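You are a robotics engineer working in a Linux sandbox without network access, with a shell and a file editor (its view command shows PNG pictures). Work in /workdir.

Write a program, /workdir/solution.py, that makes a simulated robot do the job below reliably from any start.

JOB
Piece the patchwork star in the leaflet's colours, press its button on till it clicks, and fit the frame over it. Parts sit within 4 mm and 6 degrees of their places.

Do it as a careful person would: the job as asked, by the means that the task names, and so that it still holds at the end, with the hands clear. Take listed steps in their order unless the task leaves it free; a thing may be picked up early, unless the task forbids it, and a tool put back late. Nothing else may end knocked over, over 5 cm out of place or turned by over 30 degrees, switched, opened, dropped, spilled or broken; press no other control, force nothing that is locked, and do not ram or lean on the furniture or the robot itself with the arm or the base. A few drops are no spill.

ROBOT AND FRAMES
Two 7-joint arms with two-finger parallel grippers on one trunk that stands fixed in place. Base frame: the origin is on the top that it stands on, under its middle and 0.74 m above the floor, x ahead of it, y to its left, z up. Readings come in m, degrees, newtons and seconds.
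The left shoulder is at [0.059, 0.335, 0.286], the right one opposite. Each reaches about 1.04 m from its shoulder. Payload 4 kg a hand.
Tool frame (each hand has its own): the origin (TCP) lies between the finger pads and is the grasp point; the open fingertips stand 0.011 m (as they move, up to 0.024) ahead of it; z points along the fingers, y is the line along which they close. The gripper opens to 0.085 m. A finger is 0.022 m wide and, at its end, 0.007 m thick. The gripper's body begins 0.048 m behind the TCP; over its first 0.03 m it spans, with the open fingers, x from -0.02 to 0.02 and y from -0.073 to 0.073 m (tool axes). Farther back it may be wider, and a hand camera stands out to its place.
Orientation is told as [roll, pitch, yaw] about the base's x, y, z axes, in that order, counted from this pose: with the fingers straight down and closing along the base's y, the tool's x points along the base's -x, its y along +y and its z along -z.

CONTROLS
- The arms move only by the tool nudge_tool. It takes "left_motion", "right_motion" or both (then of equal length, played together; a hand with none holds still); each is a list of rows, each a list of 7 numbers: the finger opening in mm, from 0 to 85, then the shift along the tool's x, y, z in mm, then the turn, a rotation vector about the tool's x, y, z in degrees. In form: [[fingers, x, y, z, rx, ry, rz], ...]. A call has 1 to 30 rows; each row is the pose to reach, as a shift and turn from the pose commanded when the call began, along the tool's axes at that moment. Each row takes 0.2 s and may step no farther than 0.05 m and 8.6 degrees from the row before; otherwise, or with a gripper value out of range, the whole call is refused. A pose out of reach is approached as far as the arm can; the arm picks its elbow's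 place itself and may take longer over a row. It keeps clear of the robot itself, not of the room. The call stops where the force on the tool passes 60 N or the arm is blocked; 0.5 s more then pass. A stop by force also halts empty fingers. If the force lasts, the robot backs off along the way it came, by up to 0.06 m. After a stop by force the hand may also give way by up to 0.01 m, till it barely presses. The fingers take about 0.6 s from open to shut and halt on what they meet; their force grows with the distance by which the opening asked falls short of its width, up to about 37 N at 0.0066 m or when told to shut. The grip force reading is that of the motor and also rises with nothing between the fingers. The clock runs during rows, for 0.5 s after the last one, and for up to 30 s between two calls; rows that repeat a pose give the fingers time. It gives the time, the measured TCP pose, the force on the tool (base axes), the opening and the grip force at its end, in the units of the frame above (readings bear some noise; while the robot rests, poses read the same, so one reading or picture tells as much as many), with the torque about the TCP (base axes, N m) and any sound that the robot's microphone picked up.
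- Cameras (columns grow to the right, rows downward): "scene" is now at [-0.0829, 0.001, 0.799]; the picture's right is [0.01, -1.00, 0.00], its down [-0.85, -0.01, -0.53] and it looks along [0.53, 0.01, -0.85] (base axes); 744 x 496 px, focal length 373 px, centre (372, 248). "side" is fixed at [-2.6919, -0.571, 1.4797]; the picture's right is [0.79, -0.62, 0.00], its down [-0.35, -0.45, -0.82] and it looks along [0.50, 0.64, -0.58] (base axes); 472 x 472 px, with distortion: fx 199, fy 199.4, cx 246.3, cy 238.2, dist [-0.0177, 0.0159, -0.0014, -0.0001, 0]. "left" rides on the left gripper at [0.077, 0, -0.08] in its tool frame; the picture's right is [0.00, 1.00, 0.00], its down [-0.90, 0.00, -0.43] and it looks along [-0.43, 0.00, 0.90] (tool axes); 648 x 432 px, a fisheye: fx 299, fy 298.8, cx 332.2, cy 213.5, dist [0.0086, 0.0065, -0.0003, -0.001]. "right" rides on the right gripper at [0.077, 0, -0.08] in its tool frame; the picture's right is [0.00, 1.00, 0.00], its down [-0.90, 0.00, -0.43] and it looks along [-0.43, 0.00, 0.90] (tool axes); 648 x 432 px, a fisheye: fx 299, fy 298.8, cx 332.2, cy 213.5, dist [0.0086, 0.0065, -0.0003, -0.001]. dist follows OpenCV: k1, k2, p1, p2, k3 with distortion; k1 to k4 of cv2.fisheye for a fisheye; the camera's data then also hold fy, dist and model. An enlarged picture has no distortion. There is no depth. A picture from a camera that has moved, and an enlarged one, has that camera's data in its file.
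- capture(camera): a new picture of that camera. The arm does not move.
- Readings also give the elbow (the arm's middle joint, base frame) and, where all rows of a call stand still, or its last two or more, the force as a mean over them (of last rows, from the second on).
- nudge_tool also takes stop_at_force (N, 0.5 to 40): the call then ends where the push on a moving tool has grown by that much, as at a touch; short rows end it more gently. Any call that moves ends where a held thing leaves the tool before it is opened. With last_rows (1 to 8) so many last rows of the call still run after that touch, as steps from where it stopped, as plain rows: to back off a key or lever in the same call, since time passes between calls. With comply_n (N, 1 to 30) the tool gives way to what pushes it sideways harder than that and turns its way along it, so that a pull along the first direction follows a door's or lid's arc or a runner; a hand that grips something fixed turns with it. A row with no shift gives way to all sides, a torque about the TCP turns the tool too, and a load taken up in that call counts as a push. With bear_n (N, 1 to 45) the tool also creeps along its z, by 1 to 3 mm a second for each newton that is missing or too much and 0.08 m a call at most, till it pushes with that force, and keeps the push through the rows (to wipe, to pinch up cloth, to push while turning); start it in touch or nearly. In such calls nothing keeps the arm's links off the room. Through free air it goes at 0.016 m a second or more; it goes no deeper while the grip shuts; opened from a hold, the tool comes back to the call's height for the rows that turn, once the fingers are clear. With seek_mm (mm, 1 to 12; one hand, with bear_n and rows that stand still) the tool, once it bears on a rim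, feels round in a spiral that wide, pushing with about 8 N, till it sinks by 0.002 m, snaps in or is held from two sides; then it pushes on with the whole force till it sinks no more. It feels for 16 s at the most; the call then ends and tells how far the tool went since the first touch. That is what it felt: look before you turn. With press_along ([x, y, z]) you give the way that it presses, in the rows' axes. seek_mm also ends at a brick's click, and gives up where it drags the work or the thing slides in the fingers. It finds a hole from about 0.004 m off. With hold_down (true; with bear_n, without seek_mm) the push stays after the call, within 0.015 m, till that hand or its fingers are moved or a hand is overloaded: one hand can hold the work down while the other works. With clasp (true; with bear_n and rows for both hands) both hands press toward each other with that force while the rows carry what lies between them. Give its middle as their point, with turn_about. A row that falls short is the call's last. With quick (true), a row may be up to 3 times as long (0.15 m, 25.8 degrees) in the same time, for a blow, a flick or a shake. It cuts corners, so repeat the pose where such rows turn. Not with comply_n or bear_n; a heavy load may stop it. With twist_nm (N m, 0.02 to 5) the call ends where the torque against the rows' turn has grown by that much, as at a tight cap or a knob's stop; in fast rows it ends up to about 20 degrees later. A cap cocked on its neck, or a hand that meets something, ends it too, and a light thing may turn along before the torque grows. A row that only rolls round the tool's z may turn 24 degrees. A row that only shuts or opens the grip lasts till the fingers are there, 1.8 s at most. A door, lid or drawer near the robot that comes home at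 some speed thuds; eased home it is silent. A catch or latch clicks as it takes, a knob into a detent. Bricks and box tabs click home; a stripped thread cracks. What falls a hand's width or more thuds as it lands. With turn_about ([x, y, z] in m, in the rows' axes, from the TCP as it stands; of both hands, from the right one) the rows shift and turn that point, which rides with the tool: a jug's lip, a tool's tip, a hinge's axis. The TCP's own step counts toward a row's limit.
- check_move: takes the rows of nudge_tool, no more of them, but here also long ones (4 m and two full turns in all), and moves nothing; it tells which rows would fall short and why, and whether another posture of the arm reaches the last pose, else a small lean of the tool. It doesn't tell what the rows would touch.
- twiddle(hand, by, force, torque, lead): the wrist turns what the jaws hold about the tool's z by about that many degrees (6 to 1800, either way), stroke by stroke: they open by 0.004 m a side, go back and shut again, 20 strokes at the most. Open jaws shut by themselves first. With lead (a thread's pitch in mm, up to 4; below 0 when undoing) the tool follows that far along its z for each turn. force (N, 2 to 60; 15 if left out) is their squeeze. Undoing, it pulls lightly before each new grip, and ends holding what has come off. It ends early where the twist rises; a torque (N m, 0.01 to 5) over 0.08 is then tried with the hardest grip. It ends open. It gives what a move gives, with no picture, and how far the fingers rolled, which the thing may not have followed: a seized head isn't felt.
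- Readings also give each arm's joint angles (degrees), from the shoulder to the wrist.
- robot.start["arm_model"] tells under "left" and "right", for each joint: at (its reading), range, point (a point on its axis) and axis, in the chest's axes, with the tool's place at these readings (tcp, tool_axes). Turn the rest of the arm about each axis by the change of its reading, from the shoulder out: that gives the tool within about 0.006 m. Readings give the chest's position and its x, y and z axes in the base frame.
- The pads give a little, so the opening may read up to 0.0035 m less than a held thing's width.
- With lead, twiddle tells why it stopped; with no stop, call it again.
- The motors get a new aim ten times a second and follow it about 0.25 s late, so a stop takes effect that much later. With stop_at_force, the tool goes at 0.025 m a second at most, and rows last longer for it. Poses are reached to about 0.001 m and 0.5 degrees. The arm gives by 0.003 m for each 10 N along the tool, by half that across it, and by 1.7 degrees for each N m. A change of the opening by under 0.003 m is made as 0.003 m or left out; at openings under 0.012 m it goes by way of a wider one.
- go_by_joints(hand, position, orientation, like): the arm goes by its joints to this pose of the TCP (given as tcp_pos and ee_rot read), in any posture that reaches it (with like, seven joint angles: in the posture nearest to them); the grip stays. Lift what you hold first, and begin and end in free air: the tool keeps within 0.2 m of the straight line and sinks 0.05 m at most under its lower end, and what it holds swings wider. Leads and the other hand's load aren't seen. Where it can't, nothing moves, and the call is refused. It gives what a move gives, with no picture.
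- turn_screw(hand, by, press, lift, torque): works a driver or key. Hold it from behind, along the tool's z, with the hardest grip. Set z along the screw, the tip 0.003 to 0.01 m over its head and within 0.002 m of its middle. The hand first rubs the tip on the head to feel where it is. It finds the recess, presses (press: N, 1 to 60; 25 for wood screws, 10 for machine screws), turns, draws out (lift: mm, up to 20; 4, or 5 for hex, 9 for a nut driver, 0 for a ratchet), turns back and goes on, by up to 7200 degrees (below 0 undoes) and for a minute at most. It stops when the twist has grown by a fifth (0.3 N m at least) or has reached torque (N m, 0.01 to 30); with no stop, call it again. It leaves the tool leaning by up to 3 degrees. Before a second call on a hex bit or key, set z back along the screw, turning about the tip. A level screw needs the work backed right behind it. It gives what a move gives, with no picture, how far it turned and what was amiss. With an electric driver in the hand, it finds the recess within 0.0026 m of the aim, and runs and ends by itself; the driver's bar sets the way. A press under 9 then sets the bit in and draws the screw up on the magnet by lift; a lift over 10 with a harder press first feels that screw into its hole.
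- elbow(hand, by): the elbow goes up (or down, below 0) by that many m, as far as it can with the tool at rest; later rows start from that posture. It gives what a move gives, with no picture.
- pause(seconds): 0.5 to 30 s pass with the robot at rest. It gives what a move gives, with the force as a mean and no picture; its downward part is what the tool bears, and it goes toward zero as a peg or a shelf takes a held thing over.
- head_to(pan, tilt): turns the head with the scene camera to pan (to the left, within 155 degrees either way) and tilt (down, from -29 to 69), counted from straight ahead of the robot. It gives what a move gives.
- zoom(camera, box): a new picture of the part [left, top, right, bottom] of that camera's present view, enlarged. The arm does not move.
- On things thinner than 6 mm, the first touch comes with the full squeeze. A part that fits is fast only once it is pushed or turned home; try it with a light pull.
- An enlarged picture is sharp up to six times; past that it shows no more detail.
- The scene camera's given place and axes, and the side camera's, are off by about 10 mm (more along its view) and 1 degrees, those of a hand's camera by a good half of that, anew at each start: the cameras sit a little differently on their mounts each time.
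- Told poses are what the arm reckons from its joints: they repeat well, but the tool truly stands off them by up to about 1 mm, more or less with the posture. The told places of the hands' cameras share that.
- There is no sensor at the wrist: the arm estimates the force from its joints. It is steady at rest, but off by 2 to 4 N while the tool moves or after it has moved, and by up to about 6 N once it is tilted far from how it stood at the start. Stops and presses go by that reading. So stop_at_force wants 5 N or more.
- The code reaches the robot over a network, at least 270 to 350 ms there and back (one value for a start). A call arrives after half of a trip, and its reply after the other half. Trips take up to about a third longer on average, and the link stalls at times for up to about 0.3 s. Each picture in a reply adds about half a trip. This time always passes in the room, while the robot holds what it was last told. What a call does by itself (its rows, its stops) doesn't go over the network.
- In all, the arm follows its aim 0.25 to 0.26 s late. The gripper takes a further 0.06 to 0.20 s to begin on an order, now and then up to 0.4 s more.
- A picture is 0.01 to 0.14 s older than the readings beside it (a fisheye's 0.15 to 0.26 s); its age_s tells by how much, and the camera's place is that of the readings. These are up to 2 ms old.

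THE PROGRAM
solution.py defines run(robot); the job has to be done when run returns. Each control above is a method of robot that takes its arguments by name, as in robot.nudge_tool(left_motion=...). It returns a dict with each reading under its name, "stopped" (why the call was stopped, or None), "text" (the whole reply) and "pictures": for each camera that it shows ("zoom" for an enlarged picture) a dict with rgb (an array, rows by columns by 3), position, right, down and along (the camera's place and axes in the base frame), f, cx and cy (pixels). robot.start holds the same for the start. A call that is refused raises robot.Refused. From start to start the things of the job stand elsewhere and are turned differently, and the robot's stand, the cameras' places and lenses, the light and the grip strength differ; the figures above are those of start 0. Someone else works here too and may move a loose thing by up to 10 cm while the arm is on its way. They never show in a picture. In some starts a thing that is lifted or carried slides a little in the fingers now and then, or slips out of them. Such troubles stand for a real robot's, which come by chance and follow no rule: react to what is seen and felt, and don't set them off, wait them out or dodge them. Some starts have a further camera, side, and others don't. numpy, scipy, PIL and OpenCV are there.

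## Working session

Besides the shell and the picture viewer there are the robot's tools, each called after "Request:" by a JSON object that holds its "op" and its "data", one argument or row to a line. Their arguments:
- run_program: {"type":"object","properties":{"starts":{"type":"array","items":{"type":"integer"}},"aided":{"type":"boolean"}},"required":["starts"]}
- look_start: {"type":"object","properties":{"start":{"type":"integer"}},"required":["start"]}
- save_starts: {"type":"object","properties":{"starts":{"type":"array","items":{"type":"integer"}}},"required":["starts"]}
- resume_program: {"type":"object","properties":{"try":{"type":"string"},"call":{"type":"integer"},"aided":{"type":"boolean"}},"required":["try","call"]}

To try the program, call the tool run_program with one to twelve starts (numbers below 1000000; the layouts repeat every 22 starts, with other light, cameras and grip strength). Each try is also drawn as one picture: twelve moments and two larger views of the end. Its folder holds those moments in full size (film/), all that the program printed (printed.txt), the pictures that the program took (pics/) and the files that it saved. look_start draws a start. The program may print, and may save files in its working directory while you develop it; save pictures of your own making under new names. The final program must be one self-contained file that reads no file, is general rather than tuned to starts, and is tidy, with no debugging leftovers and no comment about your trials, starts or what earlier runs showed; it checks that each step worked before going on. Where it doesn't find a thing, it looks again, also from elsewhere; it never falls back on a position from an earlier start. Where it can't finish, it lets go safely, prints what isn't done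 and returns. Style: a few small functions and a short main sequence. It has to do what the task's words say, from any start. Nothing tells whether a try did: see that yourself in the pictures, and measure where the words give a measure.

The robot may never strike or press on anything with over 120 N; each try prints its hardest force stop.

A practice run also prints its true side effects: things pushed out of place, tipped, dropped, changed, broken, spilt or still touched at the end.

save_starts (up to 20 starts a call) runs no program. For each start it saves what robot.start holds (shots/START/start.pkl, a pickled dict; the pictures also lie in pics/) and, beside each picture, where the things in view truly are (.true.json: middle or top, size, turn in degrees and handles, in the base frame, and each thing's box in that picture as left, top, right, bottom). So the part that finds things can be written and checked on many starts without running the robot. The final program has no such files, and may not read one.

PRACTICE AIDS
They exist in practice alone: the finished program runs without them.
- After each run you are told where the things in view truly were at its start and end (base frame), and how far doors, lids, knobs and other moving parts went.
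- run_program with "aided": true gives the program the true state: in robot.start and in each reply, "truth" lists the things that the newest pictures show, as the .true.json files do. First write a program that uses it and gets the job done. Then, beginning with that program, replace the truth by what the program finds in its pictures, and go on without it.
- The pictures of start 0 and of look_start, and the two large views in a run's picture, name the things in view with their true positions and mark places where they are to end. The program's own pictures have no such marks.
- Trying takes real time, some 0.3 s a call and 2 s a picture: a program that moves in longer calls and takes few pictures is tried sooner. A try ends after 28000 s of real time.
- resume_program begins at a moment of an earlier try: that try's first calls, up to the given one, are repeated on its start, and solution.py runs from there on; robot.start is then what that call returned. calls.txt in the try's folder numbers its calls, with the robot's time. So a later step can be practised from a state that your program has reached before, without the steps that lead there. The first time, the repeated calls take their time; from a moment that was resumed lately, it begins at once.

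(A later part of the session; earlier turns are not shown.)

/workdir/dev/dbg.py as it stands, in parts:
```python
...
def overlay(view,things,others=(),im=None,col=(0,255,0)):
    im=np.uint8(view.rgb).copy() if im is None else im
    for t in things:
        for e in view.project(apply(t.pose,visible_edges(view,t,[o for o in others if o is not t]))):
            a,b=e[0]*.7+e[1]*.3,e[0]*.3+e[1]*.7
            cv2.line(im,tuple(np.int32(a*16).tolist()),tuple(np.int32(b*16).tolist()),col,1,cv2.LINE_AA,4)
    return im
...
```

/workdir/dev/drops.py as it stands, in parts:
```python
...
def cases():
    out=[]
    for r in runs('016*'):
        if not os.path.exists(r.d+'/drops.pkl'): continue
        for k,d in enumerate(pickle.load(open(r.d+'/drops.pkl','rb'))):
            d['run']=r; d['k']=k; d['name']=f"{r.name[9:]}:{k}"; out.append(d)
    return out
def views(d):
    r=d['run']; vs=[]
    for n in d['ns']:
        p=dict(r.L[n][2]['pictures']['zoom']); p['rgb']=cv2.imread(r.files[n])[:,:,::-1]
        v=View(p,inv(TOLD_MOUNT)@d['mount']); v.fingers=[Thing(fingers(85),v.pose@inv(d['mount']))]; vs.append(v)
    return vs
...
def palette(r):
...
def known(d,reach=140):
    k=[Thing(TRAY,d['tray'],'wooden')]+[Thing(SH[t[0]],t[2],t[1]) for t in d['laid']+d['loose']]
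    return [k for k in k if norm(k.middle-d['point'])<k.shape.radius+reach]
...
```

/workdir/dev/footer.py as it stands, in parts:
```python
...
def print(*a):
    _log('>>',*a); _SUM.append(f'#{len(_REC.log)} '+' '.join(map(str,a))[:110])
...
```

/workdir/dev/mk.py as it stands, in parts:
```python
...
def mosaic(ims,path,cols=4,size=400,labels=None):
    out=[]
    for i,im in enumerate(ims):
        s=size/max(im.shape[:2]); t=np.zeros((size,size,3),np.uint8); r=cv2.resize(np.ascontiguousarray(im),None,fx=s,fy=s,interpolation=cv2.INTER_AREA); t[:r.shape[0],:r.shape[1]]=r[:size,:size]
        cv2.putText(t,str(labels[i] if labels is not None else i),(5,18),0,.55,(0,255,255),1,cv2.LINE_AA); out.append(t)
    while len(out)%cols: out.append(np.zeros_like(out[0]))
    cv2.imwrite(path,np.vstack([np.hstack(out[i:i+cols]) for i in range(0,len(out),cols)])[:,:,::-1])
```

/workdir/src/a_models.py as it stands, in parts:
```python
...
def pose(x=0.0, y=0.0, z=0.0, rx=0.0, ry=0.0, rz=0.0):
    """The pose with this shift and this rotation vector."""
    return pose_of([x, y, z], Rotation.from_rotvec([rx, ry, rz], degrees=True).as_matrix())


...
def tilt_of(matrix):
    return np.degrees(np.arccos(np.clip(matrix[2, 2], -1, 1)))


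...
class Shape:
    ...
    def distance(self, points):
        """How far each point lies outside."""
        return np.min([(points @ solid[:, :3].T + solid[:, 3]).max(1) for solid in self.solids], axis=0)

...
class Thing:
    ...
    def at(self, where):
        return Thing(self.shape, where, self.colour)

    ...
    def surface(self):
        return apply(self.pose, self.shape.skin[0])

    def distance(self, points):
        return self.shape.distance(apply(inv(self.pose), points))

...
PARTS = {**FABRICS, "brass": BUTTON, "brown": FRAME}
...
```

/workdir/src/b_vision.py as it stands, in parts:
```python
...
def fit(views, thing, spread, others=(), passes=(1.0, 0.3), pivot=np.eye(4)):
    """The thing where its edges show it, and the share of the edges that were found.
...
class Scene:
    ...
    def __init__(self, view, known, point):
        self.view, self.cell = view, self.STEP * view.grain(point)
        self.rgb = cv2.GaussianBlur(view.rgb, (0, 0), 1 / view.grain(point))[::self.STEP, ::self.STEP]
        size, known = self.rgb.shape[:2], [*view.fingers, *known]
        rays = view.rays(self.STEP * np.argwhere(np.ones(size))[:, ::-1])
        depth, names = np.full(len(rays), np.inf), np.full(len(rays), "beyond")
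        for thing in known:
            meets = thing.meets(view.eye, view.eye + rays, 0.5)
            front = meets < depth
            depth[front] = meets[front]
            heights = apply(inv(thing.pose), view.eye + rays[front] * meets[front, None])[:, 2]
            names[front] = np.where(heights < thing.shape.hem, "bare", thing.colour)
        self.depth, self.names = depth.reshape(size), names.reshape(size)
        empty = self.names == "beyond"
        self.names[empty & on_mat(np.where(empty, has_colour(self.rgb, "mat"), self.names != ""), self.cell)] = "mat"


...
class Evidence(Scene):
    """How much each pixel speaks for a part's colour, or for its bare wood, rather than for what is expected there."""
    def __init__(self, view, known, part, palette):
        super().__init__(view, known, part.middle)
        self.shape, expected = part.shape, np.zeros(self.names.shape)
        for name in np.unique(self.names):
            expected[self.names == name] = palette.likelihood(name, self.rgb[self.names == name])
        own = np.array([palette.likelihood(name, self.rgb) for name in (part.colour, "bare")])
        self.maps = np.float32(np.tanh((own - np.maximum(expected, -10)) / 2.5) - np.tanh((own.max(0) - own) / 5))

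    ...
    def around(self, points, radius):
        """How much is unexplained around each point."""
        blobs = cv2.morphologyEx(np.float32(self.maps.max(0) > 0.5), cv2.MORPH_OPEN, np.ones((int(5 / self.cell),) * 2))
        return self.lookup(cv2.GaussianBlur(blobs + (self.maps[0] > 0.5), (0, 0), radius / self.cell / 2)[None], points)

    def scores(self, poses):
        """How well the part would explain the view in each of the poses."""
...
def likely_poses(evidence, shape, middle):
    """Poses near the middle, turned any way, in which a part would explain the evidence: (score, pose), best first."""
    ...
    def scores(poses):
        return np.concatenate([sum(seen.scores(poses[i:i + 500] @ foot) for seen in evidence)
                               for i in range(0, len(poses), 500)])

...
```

```bash
cd /workdir && cat src/e_job.py dev/footer.py dev/dbg.py dev/drops.py; cat show py; ls dev; cat dev/armmodel.py
```

```text
# ---------------------------------------------------------------- handling

# shape: its width between the pads, heights for the fingertips on it, and poses whose y axis is a closing line
GRIPS = {SQUARE: (49.2, (12, 15), [pose(rz=turn) for turn in range(0, 360, 90)]),
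         TRIANGLE: (34.3, (12, 15), [pose(rz=turn) for turn in (90, 270)]),
         DIAMOND: (34.5, (12, 15), [pose(rz=turn) for turn in (22.5, 157.5, 202.5, 337.5)]),
         BUTTON: (23.9, (2.5, 5), [pose(rz=turn) for turn in range(0, 360, 45)]),
         FRAME: (27.6, (21.5,), [pose(rz=turn) @ pose(y=96.2, rz=flip)
                                 for turn in range(0, 360, 90) for flip in (0, 180)])}


def over(bench, tool):
    """The tool pose raised so far that the hand and its load pass over everything on the mat."""
    lowest = apply(tool, [0, 0, 36])[2]
    if bench.load:
        lowest = bench.load.at(tool @ bench.load.pose).outline()[:, 2].min()
    tops = [thing.outline(thing.shape.height)[:, 2].max() for thing in bench.things()]
    return raised(tool, max(*tops, bench.tray.middle[2] + PIN_TOP) + 11 - lowest)


def grips_on(bench, part):
    """The ways to take a loose part: (awkwardness, arm, tool pose in the part's frame, opening on the way in)."""
    width, heights, lines = GRIPS[part.shape]
    for line, lean in product(lines, (0, 8, 16, 24, 32, -8, -16, -24)):
        for rank, (height, margin) in enumerate(product(heights, (16, 6))):
            grip = line @ tool_pose([0, 0, height], 0, lean) @ pose(z=-fingertip(width))
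            tool = part.pose @ grip
            hand = apply(tool, np.r_[hand_points(width), hand_points(width + margin)])
            if hand[:, 2].min() > part.outline()[:, 2].min() + 1 and bench.clearance(hand, part) > 0.7:
                for arm in bench.arms:
                    strain = max(arm.strain(tool), arm.strain(raised(tool, 50)))
                    roll = abs(arm.winding(tool) - arm.wound())
                    if strain < 1:
                        yield (max(strain, 0.8) + max(lean / 60, -lean / 40) + roll / 3000 + 0.3 * rank
                               + 0.3 * (arm is not bench.arm), arm, grip, width + margin)
                break


def free_spots(bench, part):
    """Poses on the mat, where parts lay at first or nearer to the tray, that have room for this one."""
    mat = bench.tray.middle[2] - TRAY_FLOOR
    for home, share in product(bench.homes, (1, 0.8)):
        where = pose(*(share * home[:2, 3] + (1 - share) * bench.tray.middle[:2]), mat, rz=heading(part.pose[:3, 0]))
        if bench.clearance(np.vstack([part.at(where).outline(8, inset) for inset in (-10, 0, 10)]), part) > 2:
            yield where


def plan(bench, part, place):
    """The easiest way to bring the part to its place, or else nearer to it: (arm, grip, opening, goal)."""
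    grips = list(grips_on(bench, part))
    there = [bench.tray.pose @ place.pose @ pose(rz=turn) for turn in range(0, 360, max(part.shape.symmetry, 45))]
    for goals in (there, free_spots(bench, part)):
        options = []
        for goal, (cost, arm, grip, opening) in product(goals, grips):
            strain = max(arm.strain(goal @ grip), arm.strain(raised(goal @ grip, 45)))
            roll = abs(arm.winding(goal @ grip) - arm.winding(part.pose @ grip))
            if strain < 1:
                options.append((cost + max(strain, 0.8) + roll / 1500 + apart(goal, bench.tray.pose) / 300,
                                arm, grip, opening, goal))
        if options:
            return min(options, key=lambda option: option[0])[1:]
    raise Trouble(f"the fingers cannot get at the {part}")


def pick(bench, part, place):
    """Takes a loose part, and tells the pose that it is to be brought to."""
    for look in range(4):
        arm, grip, opening, goal = plan(bench, part, place)
        hover = over(bench, part.pose @ grip)
        if look and apart(hover, arm.aim) < 10 and norm(turn_of(inv(hover) @ arm.aim)) < 12:
            break
        bench.use(arm)
        arm.go(hover, opening=opening)
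        measure(bench, part)
    else:
        raise Trouble(f"the {part} does not lie still")
    width = GRIPS[part.shape][0]
    arm.go(raised(part.pose @ grip, 18), opening=opening)
    arm.go(part.pose @ grip, stride=4, stop_at_force=10)
    arm.move(opening=width - 8)
    if abs(arm.gap - width) > 2:
        raise Trouble(f"the fingers have missed the {part}")
    bench.loose.remove(part)
    bench.load = part.at(inv(grip))
    return goal


def carry(bench, goal):
    arm = bench.arm
    arm.go(over(bench, arm.aim), over(bench, goal @ inv(bench.load.pose)), stride=30)
    if arm.gap < GRIPS[bench.load.shape][0] - 3:
        raise Trouble(f"the {bench.load} has slipped out")


def lower(bench, goal):
    """Lowers the load toward the goal for as far as the fingers have room; tells how far it stopped short."""
    arm, tool = bench.arm, goal @ inv(bench.load.pose)
    hand = apply(tool, np.r_[hand_points(arm.gap), hand_points(arm.gap + 8)])
    lift = next((lift for lift in np.arange(0.5, 14, 0.5) if bench.clearance(hand + [0, 0, lift]) > 0.8), None)
    if lift is None:
        raise Trouble(f"the {bench.load} sits too deep in the fingers")
    arm.go(raised(over(bench, tool), -8))
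    stopped = arm.move(raised(tool, lift), stride=3, stop_at_force=10)
    return arm.pose[2, 3] - tool[2, 3] - lift if stopped else 0.0


def release(bench):
    arm, bench.load = bench.arm, None
    arm.move(opening=arm.gap + 8)
    arm.go(raised(arm.aim, max(over(bench, arm.aim)[2, 3] - arm.aim[2, 3], 25)))


def press(bench, button):
    """Presses on the button with the shut fingers, harder and harder, till it is heard to click."""
    arm, top = bench.arm, apply(bench.in_tray(button).pose, [0, 0, BUTTON.height])
    tool = tool_pose(top, heading(arm.aim[:3, 1]) - 90) @ pose(z=-fingertip(0))
    arm.go(raised(tool, 12), opening=0)
    for depth in range(6, 31, 4):
        stopped = arm.move(raised(tool, -depth), stride=2)
        clicked = "snap" in arm.report or "click" in arm.report
        if clicked or stopped:
            break
    arm.move(raised(tool, 12))
    arm.go(over(bench, tool), opening=60)
    if not clicked:
        raise Trouble("the button has not clicked")


def install(bench, place):
    """Brings the nearest fitting part to the place, or on its way there."""
    parts = [part for part in bench.loose if part.colour == place.colour]
    if not parts:
        raise Trouble(f"no {place} is to be seen")
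    goal = inv(bench.tray.pose) @ pick(bench, min(parts, key=lambda part: apart(part.pose, bench.tray.pose)), place)
    carry(bench, bench.tray.pose @ goal)
    measure_load(bench)
    if apart(goal, place.pose) > 20:
        lower(bench, bench.tray.pose @ goal)
        bench.loose.append(place.at(bench.tray.pose @ goal))
        return release(bench)
    measure_tray(bench)
    if lower(bench, bench.tray.pose @ goal) > (8 if place.shape is BUTTON else 3):
        raise Trouble(f"the {place} does not go in")
    release(bench)
    misfit(bench, place)
    if place.shape is BUTTON:
        press(bench, place)
    bench.laid.append(place)


def let_go(bench):
    """Sets down what the working hand still holds, and lifts it clear."""
    arm = bench.arm
    if bench.load and abs(arm.gap - GRIPS[bench.load.shape][0]) < 3:
        spots = [spot for spot in free_spots(bench, bench.in_hand()) if arm.strain(spot @ inv(bench.load.pose)) < 1]
        goal = min(spots, key=lambda spot: apart(spot, arm.aim))
        carry(bench, goal)
        lower(bench, goal)
    release(bench)


def take_stock(bench):
    """After a trouble: finds out again where everything is."""
    let_go(bench)
    bench.tray.pose = tray_in(bench, bench.overlook(bench.tray.middle, 340, 230))
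    survey(bench)


def run(robot):
    bench, troubles = Bench(robot), 0
    find_tray(bench)
    bench.wanted = read_leaflet(bench)
    survey(bench)
    while bench.missing() and troubles < 4:
        try:
            install(bench, bench.missing()[0])
        except Trouble as trouble:
            print("Trouble:", trouble)
            troubles += 1
            take_stock(bench)
    bench.overlook(bench.tray.middle, 300, 140)
    if bench.missing():
        print("Not done:", ", ".join(map(str, bench.missing())))


import pickle as _pickle, traceback as _tb, time as _time, builtins as _b
_LOG=[]; _SUM=[]
def _log(*a): _LOG.append(' '.join(map(str,a)))
def print(*a):
    _log('>>',*a); _SUM.append(f'#{len(_REC.log)} '+' '.join(map(str,a))[:110])
def _l(v): return str(np.round(v,1).tolist()).replace(',','')
class _Rec:
    def __init__(s, robot):
        s._r=robot; s.start=robot.start; s.Refused=robot.Refused; s.log=[]
    def __getattr__(s, name):
        def call(**kw):
            r=getattr(s._r,name)(**kw)
            e=dict(r); e['pictures']={k:{**p,'rgb':None} for k,p in r['pictures'].items()}
            s.log.append((name,kw,e)); n=len(s.log)
            side=kw.get('hand') or ('left' if 'left_motion' in kw else 'right')
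            if side+'_tcp_pos' in r:
                extra=[l[:100] for l in r['text'].split('\n') if not l.startswith(('time','left_','right_','chest','head')) and 'joints allow' not in l]
                rows=kw.get(side+'_motion',[[0]])
                _log(f"#{n} t{r['time']} {name[:4] if name!='nudge_tool' else ''}{side[0]} n{len(rows)} g{rows[-1][0]:.0f}",_l(np.array(r[side+'_tcp_pos'])*1000),_l(r[side+'_ee_rot']),'F',_l(r[side+'_force']),'gap',round(r[side+'_finger_gap']*1000,1),'q',_l(np.int32(r[side+'_joint angles'])),*extra)
            return r
        return call
_FITS=[]
_fit=fit
def _plain(t): return (t.shape.name,t.colour,t.pose)
def fit(view,thing,spread,others=(),*a,**k):
    T,s=_fit(view,thing,spread,others,*a,**k); d=inv(thing.pose)@T; who=[f.name for f in _tb.extract_stack() if not f.name.startswith('<')][-2]
    _FITS.append(dict(n=len(_REC.log),who=who,view=view.pose,thing=_plain(thing),others=[_plain(o) for o in others],T=T,s=s))
    _log(f"#{len(_REC.log)} fit {who} {thing} s={s:.2f}",_l(T[:3,3]),f"yaw {heading(T[:3,0]):.1f} tilt {tilt_of(T):.1f} d",_l(np.r_[d[:3,3],turn_of(d)]))
    return T,s
_move=Arm.move
def _mv(s,*a,**k):
    r=_move(s,*a,**k); _LOG[-1]+=' OFF '+_l(s.pose[:3,3]-s.aim[:3,3])+_l(turn_of(s.pose@inv(s.aim))); return r
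Arm.move=_mv
_cal=calibrate
def calibrate(b):
    _cal(b); a=b.arm; _log('mount',a.side,_l(a.mount[:3,3]-TOLD_MOUNT[:3,3]),np.round(turn_of(inv(TOLD_MOUNT)@a.mount),2),'tray',_l(b.tray.middle))
_run=run
def run(robot):
    global _REC
    _REC=_Rec(robot); t0=_time.time()
    if 'arm_model' not in robot.start or 'left' not in robot.start['pictures'] or robot.start.get('time',1)>0:
        st=dict(_REC.pause(seconds=0.5)); st['arm_model']=robot.start.get('arm_model',_ARM_MODEL)
        st['pictures']={c:_REC.capture(camera=c)['pictures'][c] for c in ('left','right')}; _REC.start=st
    try: _run(_REC)
    except Exception: _log(_tb.format_exc()); _SUM.append('CRASH '+_tb.format_exc()[-400:])
    _pickle.dump((dict(_REC.start),_REC.log,_FITS),open('log.pkl','wb')); open('log.txt','w').write('\n'.join(_LOG)+'\n')
    _b.print('\n'.join(_SUM[:6]+_SUM[6:][-2:]),'| real',round(_time.time()-t0),'cpu',round(_time.process_time()))
import sys,json,glob,pickle,time,os,re
sys.path.insert(0,'/workdir/dev')
from mk import mosaic
for _f in sorted(glob.glob('/workdir/src/[a-z]_*.py')): exec(compile(open(_f).read(),_f,'exec'))
np.set_printoptions(suppress=True,precision=2,linewidth=170)
def v6(T): return np.r_[T[:3,3],turn_of(T)]
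def overlay(view,things,others=(),im=None,col=(0,255,0)):
    im=np.uint8(view.rgb).copy() if im is None else im
    for t in things:
        for e in view.project(apply(t.pose,visible_edges(view,t,[o for o in others if o is not t]))):
            a,b=e[0]*.7+e[1]*.3,e[0]*.3+e[1]*.7
            cv2.line(im,tuple(np.int32(a*16).tolist()),tuple(np.int32(b*16).tolist()),col,1,cv2.LINE_AA,4)
    return im
SH={s.name:s for s in (SQUARE,TRIANGLE,DIAMOND,BUTTON,FRAME,TRAY)}
class Run:
    def __init__(s,name):
        s.d=glob.glob(f'/workdir/runs/{name}')[0]; s.name=s.d.split('/')[-1]
        s.start,L,s.fits=pickle.load(open(s.d+'/log.pkl','rb')); s.L=[None]+L
        fs=sorted((f for f in glob.glob(s.d+'/pics/*.png') if '/000_' not in f),key=lambda f:int(f.split('/')[-1].split('_')[0]))
        ns=[n for n in range(1,len(s.L)) for _ in s.L[n][2]['pictures']]; s.files=dict(zip(ns,fs[len(fs)-len(ns):]))
    def view(s,n):
        p=dict(next(iter(s.L[n][2]['pictures'].values()))); p['rgb']=cv2.imread(s.files[n])[:,:,::-1]
        fs=[f for f in s.fits if s.L[f['n']][1].get('camera')==s.L[n][1]['camera']]
        if not fs: return View(p)
        f=min(fs,key=lambda f:abs(f['n']-n)+1000*(f['n']<n)); q=dict(next(iter(s.L[f['n']][2]['pictures'].values()))); q['rgb']=p['rgb']
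        return View(p,inv(View(q).pose)@f['view'])
    def gap(s,n):
        side=s.L[n][1]['camera']
        return next((1000*s.L[k][2][side+'_finger_gap'] for k in range(n,0,-1) if side+'_finger_gap' in s.L[k][2]),85.2)
    def thing(s,t,n): return Thing(fingers(s.gap(n)) if t[0]=='fingers' else SH[t[0]],t[2],t[1])
    def case(s,f): return s.view(f['n']),s.thing(f['thing'],f['n']),[s.thing(o,f['n']) for o in f['others']]
    def shot(s,n):
        fs=[f for f in s.fits if f['n']==n]
        if not fs: return np.uint8(s.view(n).rgb)
        im=None
        for nm in {f['thing'][:2] for f in fs}:
            f=max((f for f in fs if f['thing'][:2]==nm),key=lambda f:f['s']); v,t,o=s.case(f); im=overlay(v,[t.at(f['T'])],o,im)
        return im
def runs(pat): return [Run(d.split('/')[-1]) for d in sorted(glob.glob('/workdir/runs/'+pat)) if os.path.exists(d+'/log.pkl')]
from dbg import *
def cases():
    out=[]
    for r in runs('016*'):
        if not os.path.exists(r.d+'/drops.pkl'): continue
        for k,d in enumerate(pickle.load(open(r.d+'/drops.pkl','rb'))):
            d['run']=r; d['k']=k; d['name']=f"{r.name[9:]}:{k}"; out.append(d)
    return out
def views(d):
    r=d['run']; vs=[]
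    for n in d['ns']:
        p=dict(r.L[n][2]['pictures']['zoom']); p['rgb']=cv2.imread(r.files[n])[:,:,::-1]
        v=View(p,inv(TOLD_MOUNT)@d['mount']); v.fingers=[Thing(fingers(85),v.pose@inv(d['mount']))]; vs.append(v)
    return vs
_P={}
def palette(r):
    f0=f'/workdir/tmp/pal_{r.name}.pkl'
    if r.name in _P: return _P[r.name]
    if os.path.exists(f0): S=pickle.load(open(f0,'rb'))
    else:
        S=[]
        for n in sorted({f['n'] for f in r.fits if f['who'] in('measure','measure_tray','tray_in')}):
            f=max((f for f in r.fits if f['n']==n),key=lambda f:f['s'])
            if f['s']<.5 or f['who']=='tray_in' : continue
            v,t,o=r.case(f); v.fingers=o[:1]; sc=Scene(v,[t.at(f['T'])]+o[1:],t.middle); S.append((sc.rgb,sc.names,sc.cell))
        d=pickle.load(open(r.d+'/drops.pkl','rb'))[0]; d['run']=r; sc=Scene(views(d)[0],known(d,1e3),d['point']); S.append((sc.rgb,sc.names,sc.cell*3))
        pickle.dump(S,open(f0,'wb'))
    P=Palette()
    from types import SimpleNamespace as NS
    for a,b,c in S: P.learn(NS(rgb=a,names=b,cell=c))
    _P[r.name]=P; return P
def known(d,reach=140):
    k=[Thing(TRAY,d['tray'],'wooden')]+[Thing(SH[t[0]],t[2],t[1]) for t in d['laid']+d['loose']]
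    return [k for k in k if norm(k.middle-d['point'])<k.shape.radius+reach]
if __name__=='__main__':
    C=cases(); print(len(C)); print(C[0]['run'].L[C[0]['ns'][0]][2]['truth'][0], views(C[0])[1].rgb.shape)
    mosaic([np.uint8(views(d)[1].rgb) for d in C],'/workdir/tmp/m.png',7,240,[d['name']+' '+d['colour'] for d in C])
#!/usr/bin/env python3
import sys,re
t=open('/workdir/runs/'+sys.argv[1].replace('/','_start')+'/log.txt').read()
a=int(sys.argv[2]) if len(sys.argv)>2 else 0; b=int(sys.argv[3]) if len(sys.argv)>3 else 1e9; n=0
for l in t.split('\n'):
    m=re.match(r'#(\d+)',l)
    if m: n=int(m.group(1))
    if 'q' not in sys.argv[4:]: l=re.sub(r' q \[[^\]]*\]','',l)
    l=re.sub(r'stopped in (row \d+) \(\w+ hand\): the force on the tool changed[^O]*',r'FORCE \1 ',l)
    if a<=n<=b: print(l[:260])
#!/bin/bash
cd /workdir/dev; OMP_NUM_THREADS=1 PYTHONPATH=$PYTHONPATH:/workdir/dev python3 "$@"
armmodel.py
col.py
dbg.py
drops.py
fit2.py
fit3.py
fit4.py
fit5.py
fit_tray.py
footer.py
geo.py
lib0.py
mk.py
mont.py
p2.pkl
p3.pkl
p4.pkl
p5.pkl
pics.py
q.py
refine.py
show.py
t1.py
t2.py
tr.py
tray.pkl
x1.py
x2.py
x3.py
x4.py
x5.py

_ARM_MODEL={"left": {"at": [-9.76, 10.5, -33.65, 94.01, 5.92, 77.26, 155.2], "range": [[-175.0, 175.0], [-126.0, 126.0], [-175.0, 175.0], [2.0, 145.0], [-175.0, 175.0], [-117.0, 117.0], [-175.0, 175.0]], "point": [[0.06, 0.33, -0.1283], [0.0591, 0.3353, 0.0], [0.0958, 0.3481, 0.2069], [0.131, 0.3488, 0.4144], [0.3131, 0.2578, 0.3692], [0.4069, 0.2144, 0.3458], [0.4069, 0.2141, 0.1784]], "axis": [[0.0, 0.0, -1.0], [-0.1696, 0.9855, 0.0], [0.1796, 0.0309, 0.9833], [0.3959, 0.9127, -0.101], [0.8858, -0.4085, -0.2201], [0.4187, 0.9081, -0.0003], [0.0002, -0.0004, -1.0]], "slides": [False, False, False, False, False, False, False], "tcp": [0.4069, 0.2141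, 0.0363], "tool_axes": [[-1.0, -0.0008, -0.0002], [-0.0008, 1.0, -0.0004], [0.0002, -0.0004, -1.0]]}, "right": {"at": [30.24, 24.72, 45.27, 93.61, -18.54, 69.38, -160.91], "range": [[-175.0, 175.0], [-126.0, 126.0], [-175.0, 175.0], [2.0, 145.0], [-175.0, 175.0], [-117.0, 117.0], [-175.0, 175.0]], "point": [[0.06, -0.33, -0.1283], [0.0627, -0.3346, 0.0], [0.1419, -0.2958, 0.1911], [0.2193, -0.2456, 0.3803], [0.4051, -0.3031, 0.3053], [0.499, -0.3352, 0.2681], [0.4993, -0.335, 0.1007]], "axis": [[0.0, 0.0, 1.0], [-0.5036, 0.864, 0.0], [-0.3614, -0.2106, -0.9083], [0.2031, 0.933, -0.2971], [-0.8855, 0.3045, 0.3509], [0.3254, 0.9456, 0.0006], [-0.0015, -0.0001, 1.0]], "slides": [False, False, False, False, False, False, False], "tcp": [0.4995, -0.335, -0.0414], "tool_axes": [[-1.0, -0.0018, -0.0015], [-0.0018, 1.0, 0.0001], [0.0015, 0.0001, -1.0]]}}
```

```bash
cd /workdir && cat dev/x5.py && cat dev/t2.py && cat dev/mk.py && cat dev/pics.py
```

```text
def run(robot):
    bench = Bench(robot)
    rnd = np.random.default_rng(int(abs(robot.start['left_tcp_pos'][0]) * 1e4 + robot.start['pictures']['left']['f'] * 100))
    find_tray(bench)
    bench.wanted = read_leaflet(bench)
    survey(bench)
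    keep = [p for p in bench.wanted[:16] if rnd.random() < (0.5 if p.shape is not DIAMOND else 0.15)]
    for place in keep:
        try:
            install(bench, place)
        except Trouble as t:
            print(t); take_stock(bench)
    drops = []
    spots = [(x, y) for x in (-95, -30, 30, 95) for y in (-100, -35, 30, 85)]
    rnd.shuffle(spots)
    rest = bench.missing()[:-1]
    for k, i in enumerate(rnd.permutation(len(rest))):
        place = rest[i]
        try:
            part = min((p for p in bench.loose if p.colour == place.colour), key=lambda p: apart(p.pose, bench.tray.pose))
            pick(bench, part, place)
            arm = bench.arm
            xy = np.add(spots[k], rnd.uniform(-12, 12, 2))
            point = apply(bench.tray.pose, [*xy, 0])
            lean = rnd.choice([0, 0, 45, 65])
            for _ in range(200):
                tool = tool_pose(point + [0, 0, 100 + 20 * (lean > 0)], rnd.uniform(0, 360), lean) @ pose(rx=rnd.uniform(-30, 30) * (lean > 0))
                if arm.strain(tool) < 0.9: break
            arm.go(raised(arm.aim, 90), tool, stride=30)
            arm.move(opening=OPEN); bench.load = None
            arm.move(raised(arm.aim, 60))
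            arm.go(bench.viewpoint(arm, bench.tray.middle, 400)[0]); arm.look(bench.tray.middle, 250)
            ns = [len(_REC.log)]
            truth = _REC.log[-1][2].get('truth')
            truth = truth.get('things', truth) if isinstance(truth, dict) else truth
            for other in truth or []:
                if other['name'].startswith(place.colour) and 'centre' in other:
                    m = 1000 * np.array(other['centre'])
                    if norm(m[:2] - point[:2]) < 75 and all(norm(m - d['point']) > 12 for d in drops) and all(norm(m - bench.in_tray(l).middle) > 6 for l in bench.laid):
                        point = m; break
            base = bench.viewpoint(arm, point, 220, range(0, 360, 45))[0]
            for shift in ((30, 90), (30, -90), (-60, 0)):
                arm.move(pose(*base[:2, :2] @ shift) @ base); arm.look(point + [*rnd.uniform(-10, 10, 2), 0], 85); ns.append(len(_REC.log))
            drops.append(dict(colour=place.colour, point=point, ns=ns, tray=bench.tray.pose, laid=[_plain(bench.in_tray(l)) for l in bench.laid], loose=[_plain(l) for l in bench.loose], mount=arm.mount))
        except Trouble as t:
            print(t); bench.load = None; bench.arm.move(opening=OPEN); bench.arm.move(raised(bench.arm.aim, 80))
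        _pickle.dump(drops, open('drops.pkl', 'wb'))
from dbg import *
err=[];cal=[]
for s in range(40):
    if not os.path.exists(f'../shots/{s}/start.pkl'): continue
    d=pickle.load(open(f'../shots/{s}/start.pkl','rb')); v=View(d['pictures']['scene'])
    err.append([np.int32(v6(t.pose)[[0,1]]).tolist() for t in spot(v,TRAY,'wooden',(450,0,20),600,.35)])
print(str(err).replace(' ',''))
for f in ('../runs/004_start0/pics/002_zoom','../runs/005_start0/pics/002_zoom'):
    c=json.load(open(f+'.json')); c['rgb']=cv2.imread(f+'.png')[:,:,::-1]; print(star_in_leaflet(View(c)))
import cv2,numpy as np
def mosaic(ims,path,cols=4,size=400,labels=None):
    out=[]
    for i,im in enumerate(ims):
        s=size/max(im.shape[:2]); t=np.zeros((size,size,3),np.uint8); r=cv2.resize(np.ascontiguousarray(im),None,fx=s,fy=s,interpolation=cv2.INTER_AREA); t[:r.shape[0],:r.shape[1]]=r[:size,:size]
        cv2.putText(t,str(labels[i] if labels is not None else i),(5,18),0,.55,(0,255,255),1,cv2.LINE_AA); out.append(t)
    while len(out)%cols: out.append(np.zeros_like(out[0]))
    cv2.imwrite(path,np.vstack([np.hstack(out[i:i+cols]) for i in range(0,len(out),cols)])[:,:,::-1])
from dbg import *
# usage: pics.py cols size run:n,n,n run:n ...
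ims=[];lb=[]
for a in sys.argv[3:]:
    r,ns=a.split(':'); R=Run(r.replace('/','_start'))
    for n in map(int,ns.split(',')):
        n=sorted(R.files)[n] if n<0 else min(k for k in R.files if k>=n); ims.append(R.shot(n)); lb.append(f'{r}:{n}')
mosaic(ims,'/workdir/tmp/m.png',int(sys.argv[1]),int(sys.argv[2]),lb)
```

```bash
cd /workdir && sed -i 's/np.where(heights < thing.shape.hem, "bare", thing.colour)/np.where(heights < thing.shape.hem, "wooden", thing.colour)/; s/for name in (part.colour, "bare")\]/for name in (part.colour, "wooden")]/' src/b_vision.py && sed -i 's/for a,b,c in S: P.learn(NS(rgb=a,names=b,cell=c))/for a,b,c in S: P.learn(NS(rgb=a,names=np.where(b=="bare","wooden",b),cell=c))/' dev/drops.py && cat > dev/t3.py <<'EOF'
from drops import *
want=sys.argv[1:]
ims=[];lb=[]
for d in cases():
    if d['name'] not in want: continue
    vs=views(d)[1:]; P=palette(d['run']); K=known(d); part=Thing(PARTS[d['colour']],pose(*d['point'])@pose(z=-10),d['colour'])
    t0=time.time(); E=[Evidence(v,K,part,P) for v in vs]; t1=time.time()
    grid=np.array(list(product(np.arange(-60,61,4),np.arange(-60,61,4),np.arange(-6,50,4))))+[*d['point'][:2],d['tray'][2,3]]
    a=np.array([e.around(grid,part.shape.radius*.6) for e in E]); mid=grid[np.sqrt(a).sum(0).argmax()]
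    L=likely_poses(E,part.shape,mid); t2=time.time()
    out=[]
    for s,T in L:
        if all(np.abs(part.at(T).distance(o.surface())).max()>4 or T[:3,2]@o.pose[:3,2]<0 for _,o in out): out.append((s,part.at(T)))
    res=[]
    for s,t in out[:4]:
        f,sup=fit(vs,t,(4,4,4,8,8,8),K,(1,.5,.25),pose(z=part.shape.height/2))
        s2=np.mean([e.scores(f.pose[None])[0] for e in E]); res.append((sup+s2*4,sup,s2,s,f))
    t3=time.time()
    print(d['name'],d['colour'],'mid',mid-d['point'],'t %.1f %.1f %.1f'%(t1-t0,t2-t1,t3-t2))
    for r in res: print('    m %.2f sup %.2f ev %.2f (%.2f)'%(r[0],r[1],4*r[2],4*r[3]),'err',r[4].middle-d['point'],'tilt %.0f'%tilt_of(r[4].pose))
    best=max(res,key=lambda r:r[0])[4]
    ims.append(overlay(vs[0],[best],K)); lb.append(d['name'])
mosaic(ims,'/workdir/tmp/m.png',5,330,lb)
EOF
./py t3.py 1:0 1:1 1:2 1:8 13:0 13:1 13:6 3:0 3:1 3:2 3:3 3:4 3:5 3:9
```

```text
1:0 orange mid [ 4.  -4.  -5.4] t 1.2 3.1 0.7
    m 1.16 sup 0.65 ev 0.51 (0.54) err [-1.04 -0.88  2.35] tilt 152
    m 1.15 sup 0.64 ev 0.51 (0.54) err [-1.04 -0.89  2.34] tilt 152
    m 0.77 sup 0.29 ev 0.48 (0.53) err [ 0.71  0.08 -4.34] tilt 65
    m 1.14 sup 0.63 ev 0.51 (0.53) err [-0.98 -0.89  2.21] tilt 152
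1:1 green mid [  4.  -12.   13.6] t 0.9 2.6 0.7
    m 0.81 sup 0.60 ev 0.20 (0.21) err [-0.96 -0.11  0.59] tilt 90
    m 0.81 sup 0.60 ev 0.20 (0.20) err [-0.96 -0.11  0.6 ] tilt 90
    m 0.45 sup 0.36 ev 0.10 (0.11) err [15.04 -7.87 -3.14] tilt 105
    m 0.42 sup 0.33 ev 0.09 (0.11) err [-3.59 -4.08 -0.84] tilt 93
1:2 green mid [-8.  -4.  13.6] t 0.9 2.6 0.7
    m 0.99 sup 0.63 ev 0.36 (0.37) err [0.11 0.22 0.79] tilt 89
    m 0.99 sup 0.63 ev 0.36 (0.31) err [0.11 0.31 0.7 ] tilt 89
    m 0.99 sup 0.63 ev 0.36 (0.27) err [0.11 0.18 0.83] tilt 89
    m 0.99 sup 0.63 ev 0.36 (0.25) err [0.11 0.31 0.71] tilt 89
1:8 pink mid [-8.   0.  18.6] t 0.8 2.6 0.6
    m 0.93 sup 0.57 ev 0.35 (0.36) err [0.31 0.07 1.17] tilt 90
    m 0.93 sup 0.57 ev 0.35 (0.31) err [0.31 0.07 1.17] tilt 90
    m 0.80 sup 0.53 ev 0.27 (0.28) err [-1.07  4.84  3.2 ] tilt 91
    m 0.80 sup 0.53 ev 0.27 (0.27) err [-1.07  4.85  3.19] tilt 90
13:0 cream mid [0.   0.   7.82] t 1.0 2.6 0.6
    m 1.39 sup 0.52 ev 0.88 (0.89) err [-1.89 -0.11 -2.08] tilt 3
    m 1.39 sup 0.52 ev 0.88 (0.89) err [-1.97 -0.06 -1.61] tilt 4
    m 1.39 sup 0.52 ev 0.87 (0.88) err [-1.86 -0.12 -2.21] tilt 3
    m 1.40 sup 0.52 ev 0.88 (0.88) err [-2.06  0.09 -1.12] tilt 5
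13:1 orange mid [ 16.    16.   -12.18] t 0.9 2.4 0.6
    m 0.87 sup 0.49 ev 0.37 (0.38) err [-0.4   0.95 -3.25] tilt 2
    m 0.87 sup 0.50 ev 0.37 (0.38) err [-0.43  0.93 -3.23] tilt 2
    m 0.76 sup 0.40 ev 0.36 (0.38) err [ 0.48 -0.25 -2.78] tilt 17
    m 0.71 sup 0.40 ev 0.31 (0.37) err [-2.55  2.24 -4.34] tilt 21
13:6 orange mid [ 0.    0.   -0.18] t 0.9 2.7 0.8
    m 1.33 sup 0.53 ev 0.80 (0.81) err [-0.71 -0.53  0.01] tilt 3
    m 1.34 sup 0.55 ev 0.79 (0.80) err [-1.34 -0.24  0.07] tilt 1
    m 1.33 sup 0.53 ev 0.80 (0.80) err [-0.75 -0.5  -0.01] tilt 3
    m 1.34 sup 0.55 ev 0.79 (0.79) err [-1.34 -0.23  0.08] tilt 1
3:0 green mid [-4.    4.    2.24] t 1.0 2.5 0.5
    m 1.32 sup 0.56 ev 0.76 (0.78) err [-0.64  0.38  0.08] tilt 33
    m 1.28 sup 0.56 ev 0.72 (0.72) err [-0.64  0.39  0.08] tilt 33
    m 1.05 sup 0.38 ev 0.67 (0.67) err [-1.4   2.16 -0.31] tilt 32
3:1 orange mid [12.   -4.   -3.76] t 0.8 2.5 0.7
    m 1.21 sup 0.53 ev 0.67 (0.69) err [-0.23  0.52  0.35] tilt 180
    m 1.21 sup 0.53 ev 0.67 (0.69) err [-0.23  0.52  0.35] tilt 180
    m 1.21 sup 0.53 ev 0.67 (0.66) err [-0.23  0.52  0.35] tilt 180
    m 1.20 sup 0.53 ev 0.67 (0.65) err [-0.23  0.52  0.34] tilt 180
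3:2 cream mid [0.   0.   8.24] t 0.8 2.4 0.6
    m 1.42 sup 0.50 ev 0.92 (0.95) err [-1.24  0.3  -1.49] tilt 4
    m 1.37 sup 0.47 ev 0.91 (0.94) err [-0.83  0.51 -0.92] tilt 9
    m 1.39 sup 0.46 ev 0.93 (0.94) err [-1.05  0.01 -0.34] tilt 7
    m 1.41 sup 0.50 ev 0.90 (0.93) err [-1.25  0.37 -1.66] tilt 4
3:3 pink mid [-4.    0.    4.24] t 0.8 2.6 0.7
    m 1.36 sup 0.51 ev 0.85 (0.86) err [-0.7   0.47 -0.47] tilt 3
    m 1.35 sup 0.51 ev 0.85 (0.84) err [-0.43  0.44  0.29] tilt 1
    m 1.35 sup 0.51 ev 0.84 (0.82) err [-0.36  0.34  0.35] tilt 0
    m 1.37 sup 0.51 ev 0.86 (0.82) err [-0.72  0.47 -0.35] tilt 3
3:4 blue mid [-4.    8.    3.24] t 0.9 2.6 0.8
    m 1.15 sup 0.59 ev 0.56 (0.57) err [-1.91  0.88 -0.46] tilt 72
    m 1.16 sup 0.59 ev 0.57 (0.52) err [-1.76  0.63  0.05] tilt 71
    m 1.16 sup 0.59 ev 0.57 (0.50) err [-1.76  0.63  0.05] tilt 71
    m 1.07 sup 0.59 ev 0.48 (0.42) err [-1.86  0.85 -0.42] tilt 72
3:5 red mid [48. 60. 14.] t 1.0 2.6 0.3
    m 0.47 sup 0.34 ev 0.13 (0.16) err [53.85 72.51  6.06] tilt 131
    m 0.48 sup 0.39 ev 0.10 (0.16) err [52.18 74.95  7.37] tilt 136
    m 0.57 sup 0.42 ev 0.15 (0.16) err [55.33 74.27  6.09] tilt 135
    m 0.56 sup 0.43 ev 0.13 (0.16) err [53.74 73.52  7.56] tilt 132
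3:9 orange mid [-8.   16.   -6.76] t 1.0 2.6 0.7
    m 0.71 sup 0.55 ev 0.16 (0.18) err [-1.18 -0.02  0.54] tilt 90
    m 0.58 sup 0.41 ev 0.17 (0.16) err [-1.8   4.22 -0.7 ] tilt 91
    m 0.48 sup 0.34 ev 0.14 (0.15) err [ -1.93  16.73 -11.09] tilt 93
    m 0.45 sup 0.36 ev 0.09 (0.14) err [ -0.84  14.18 -12.04] tilt 97
```

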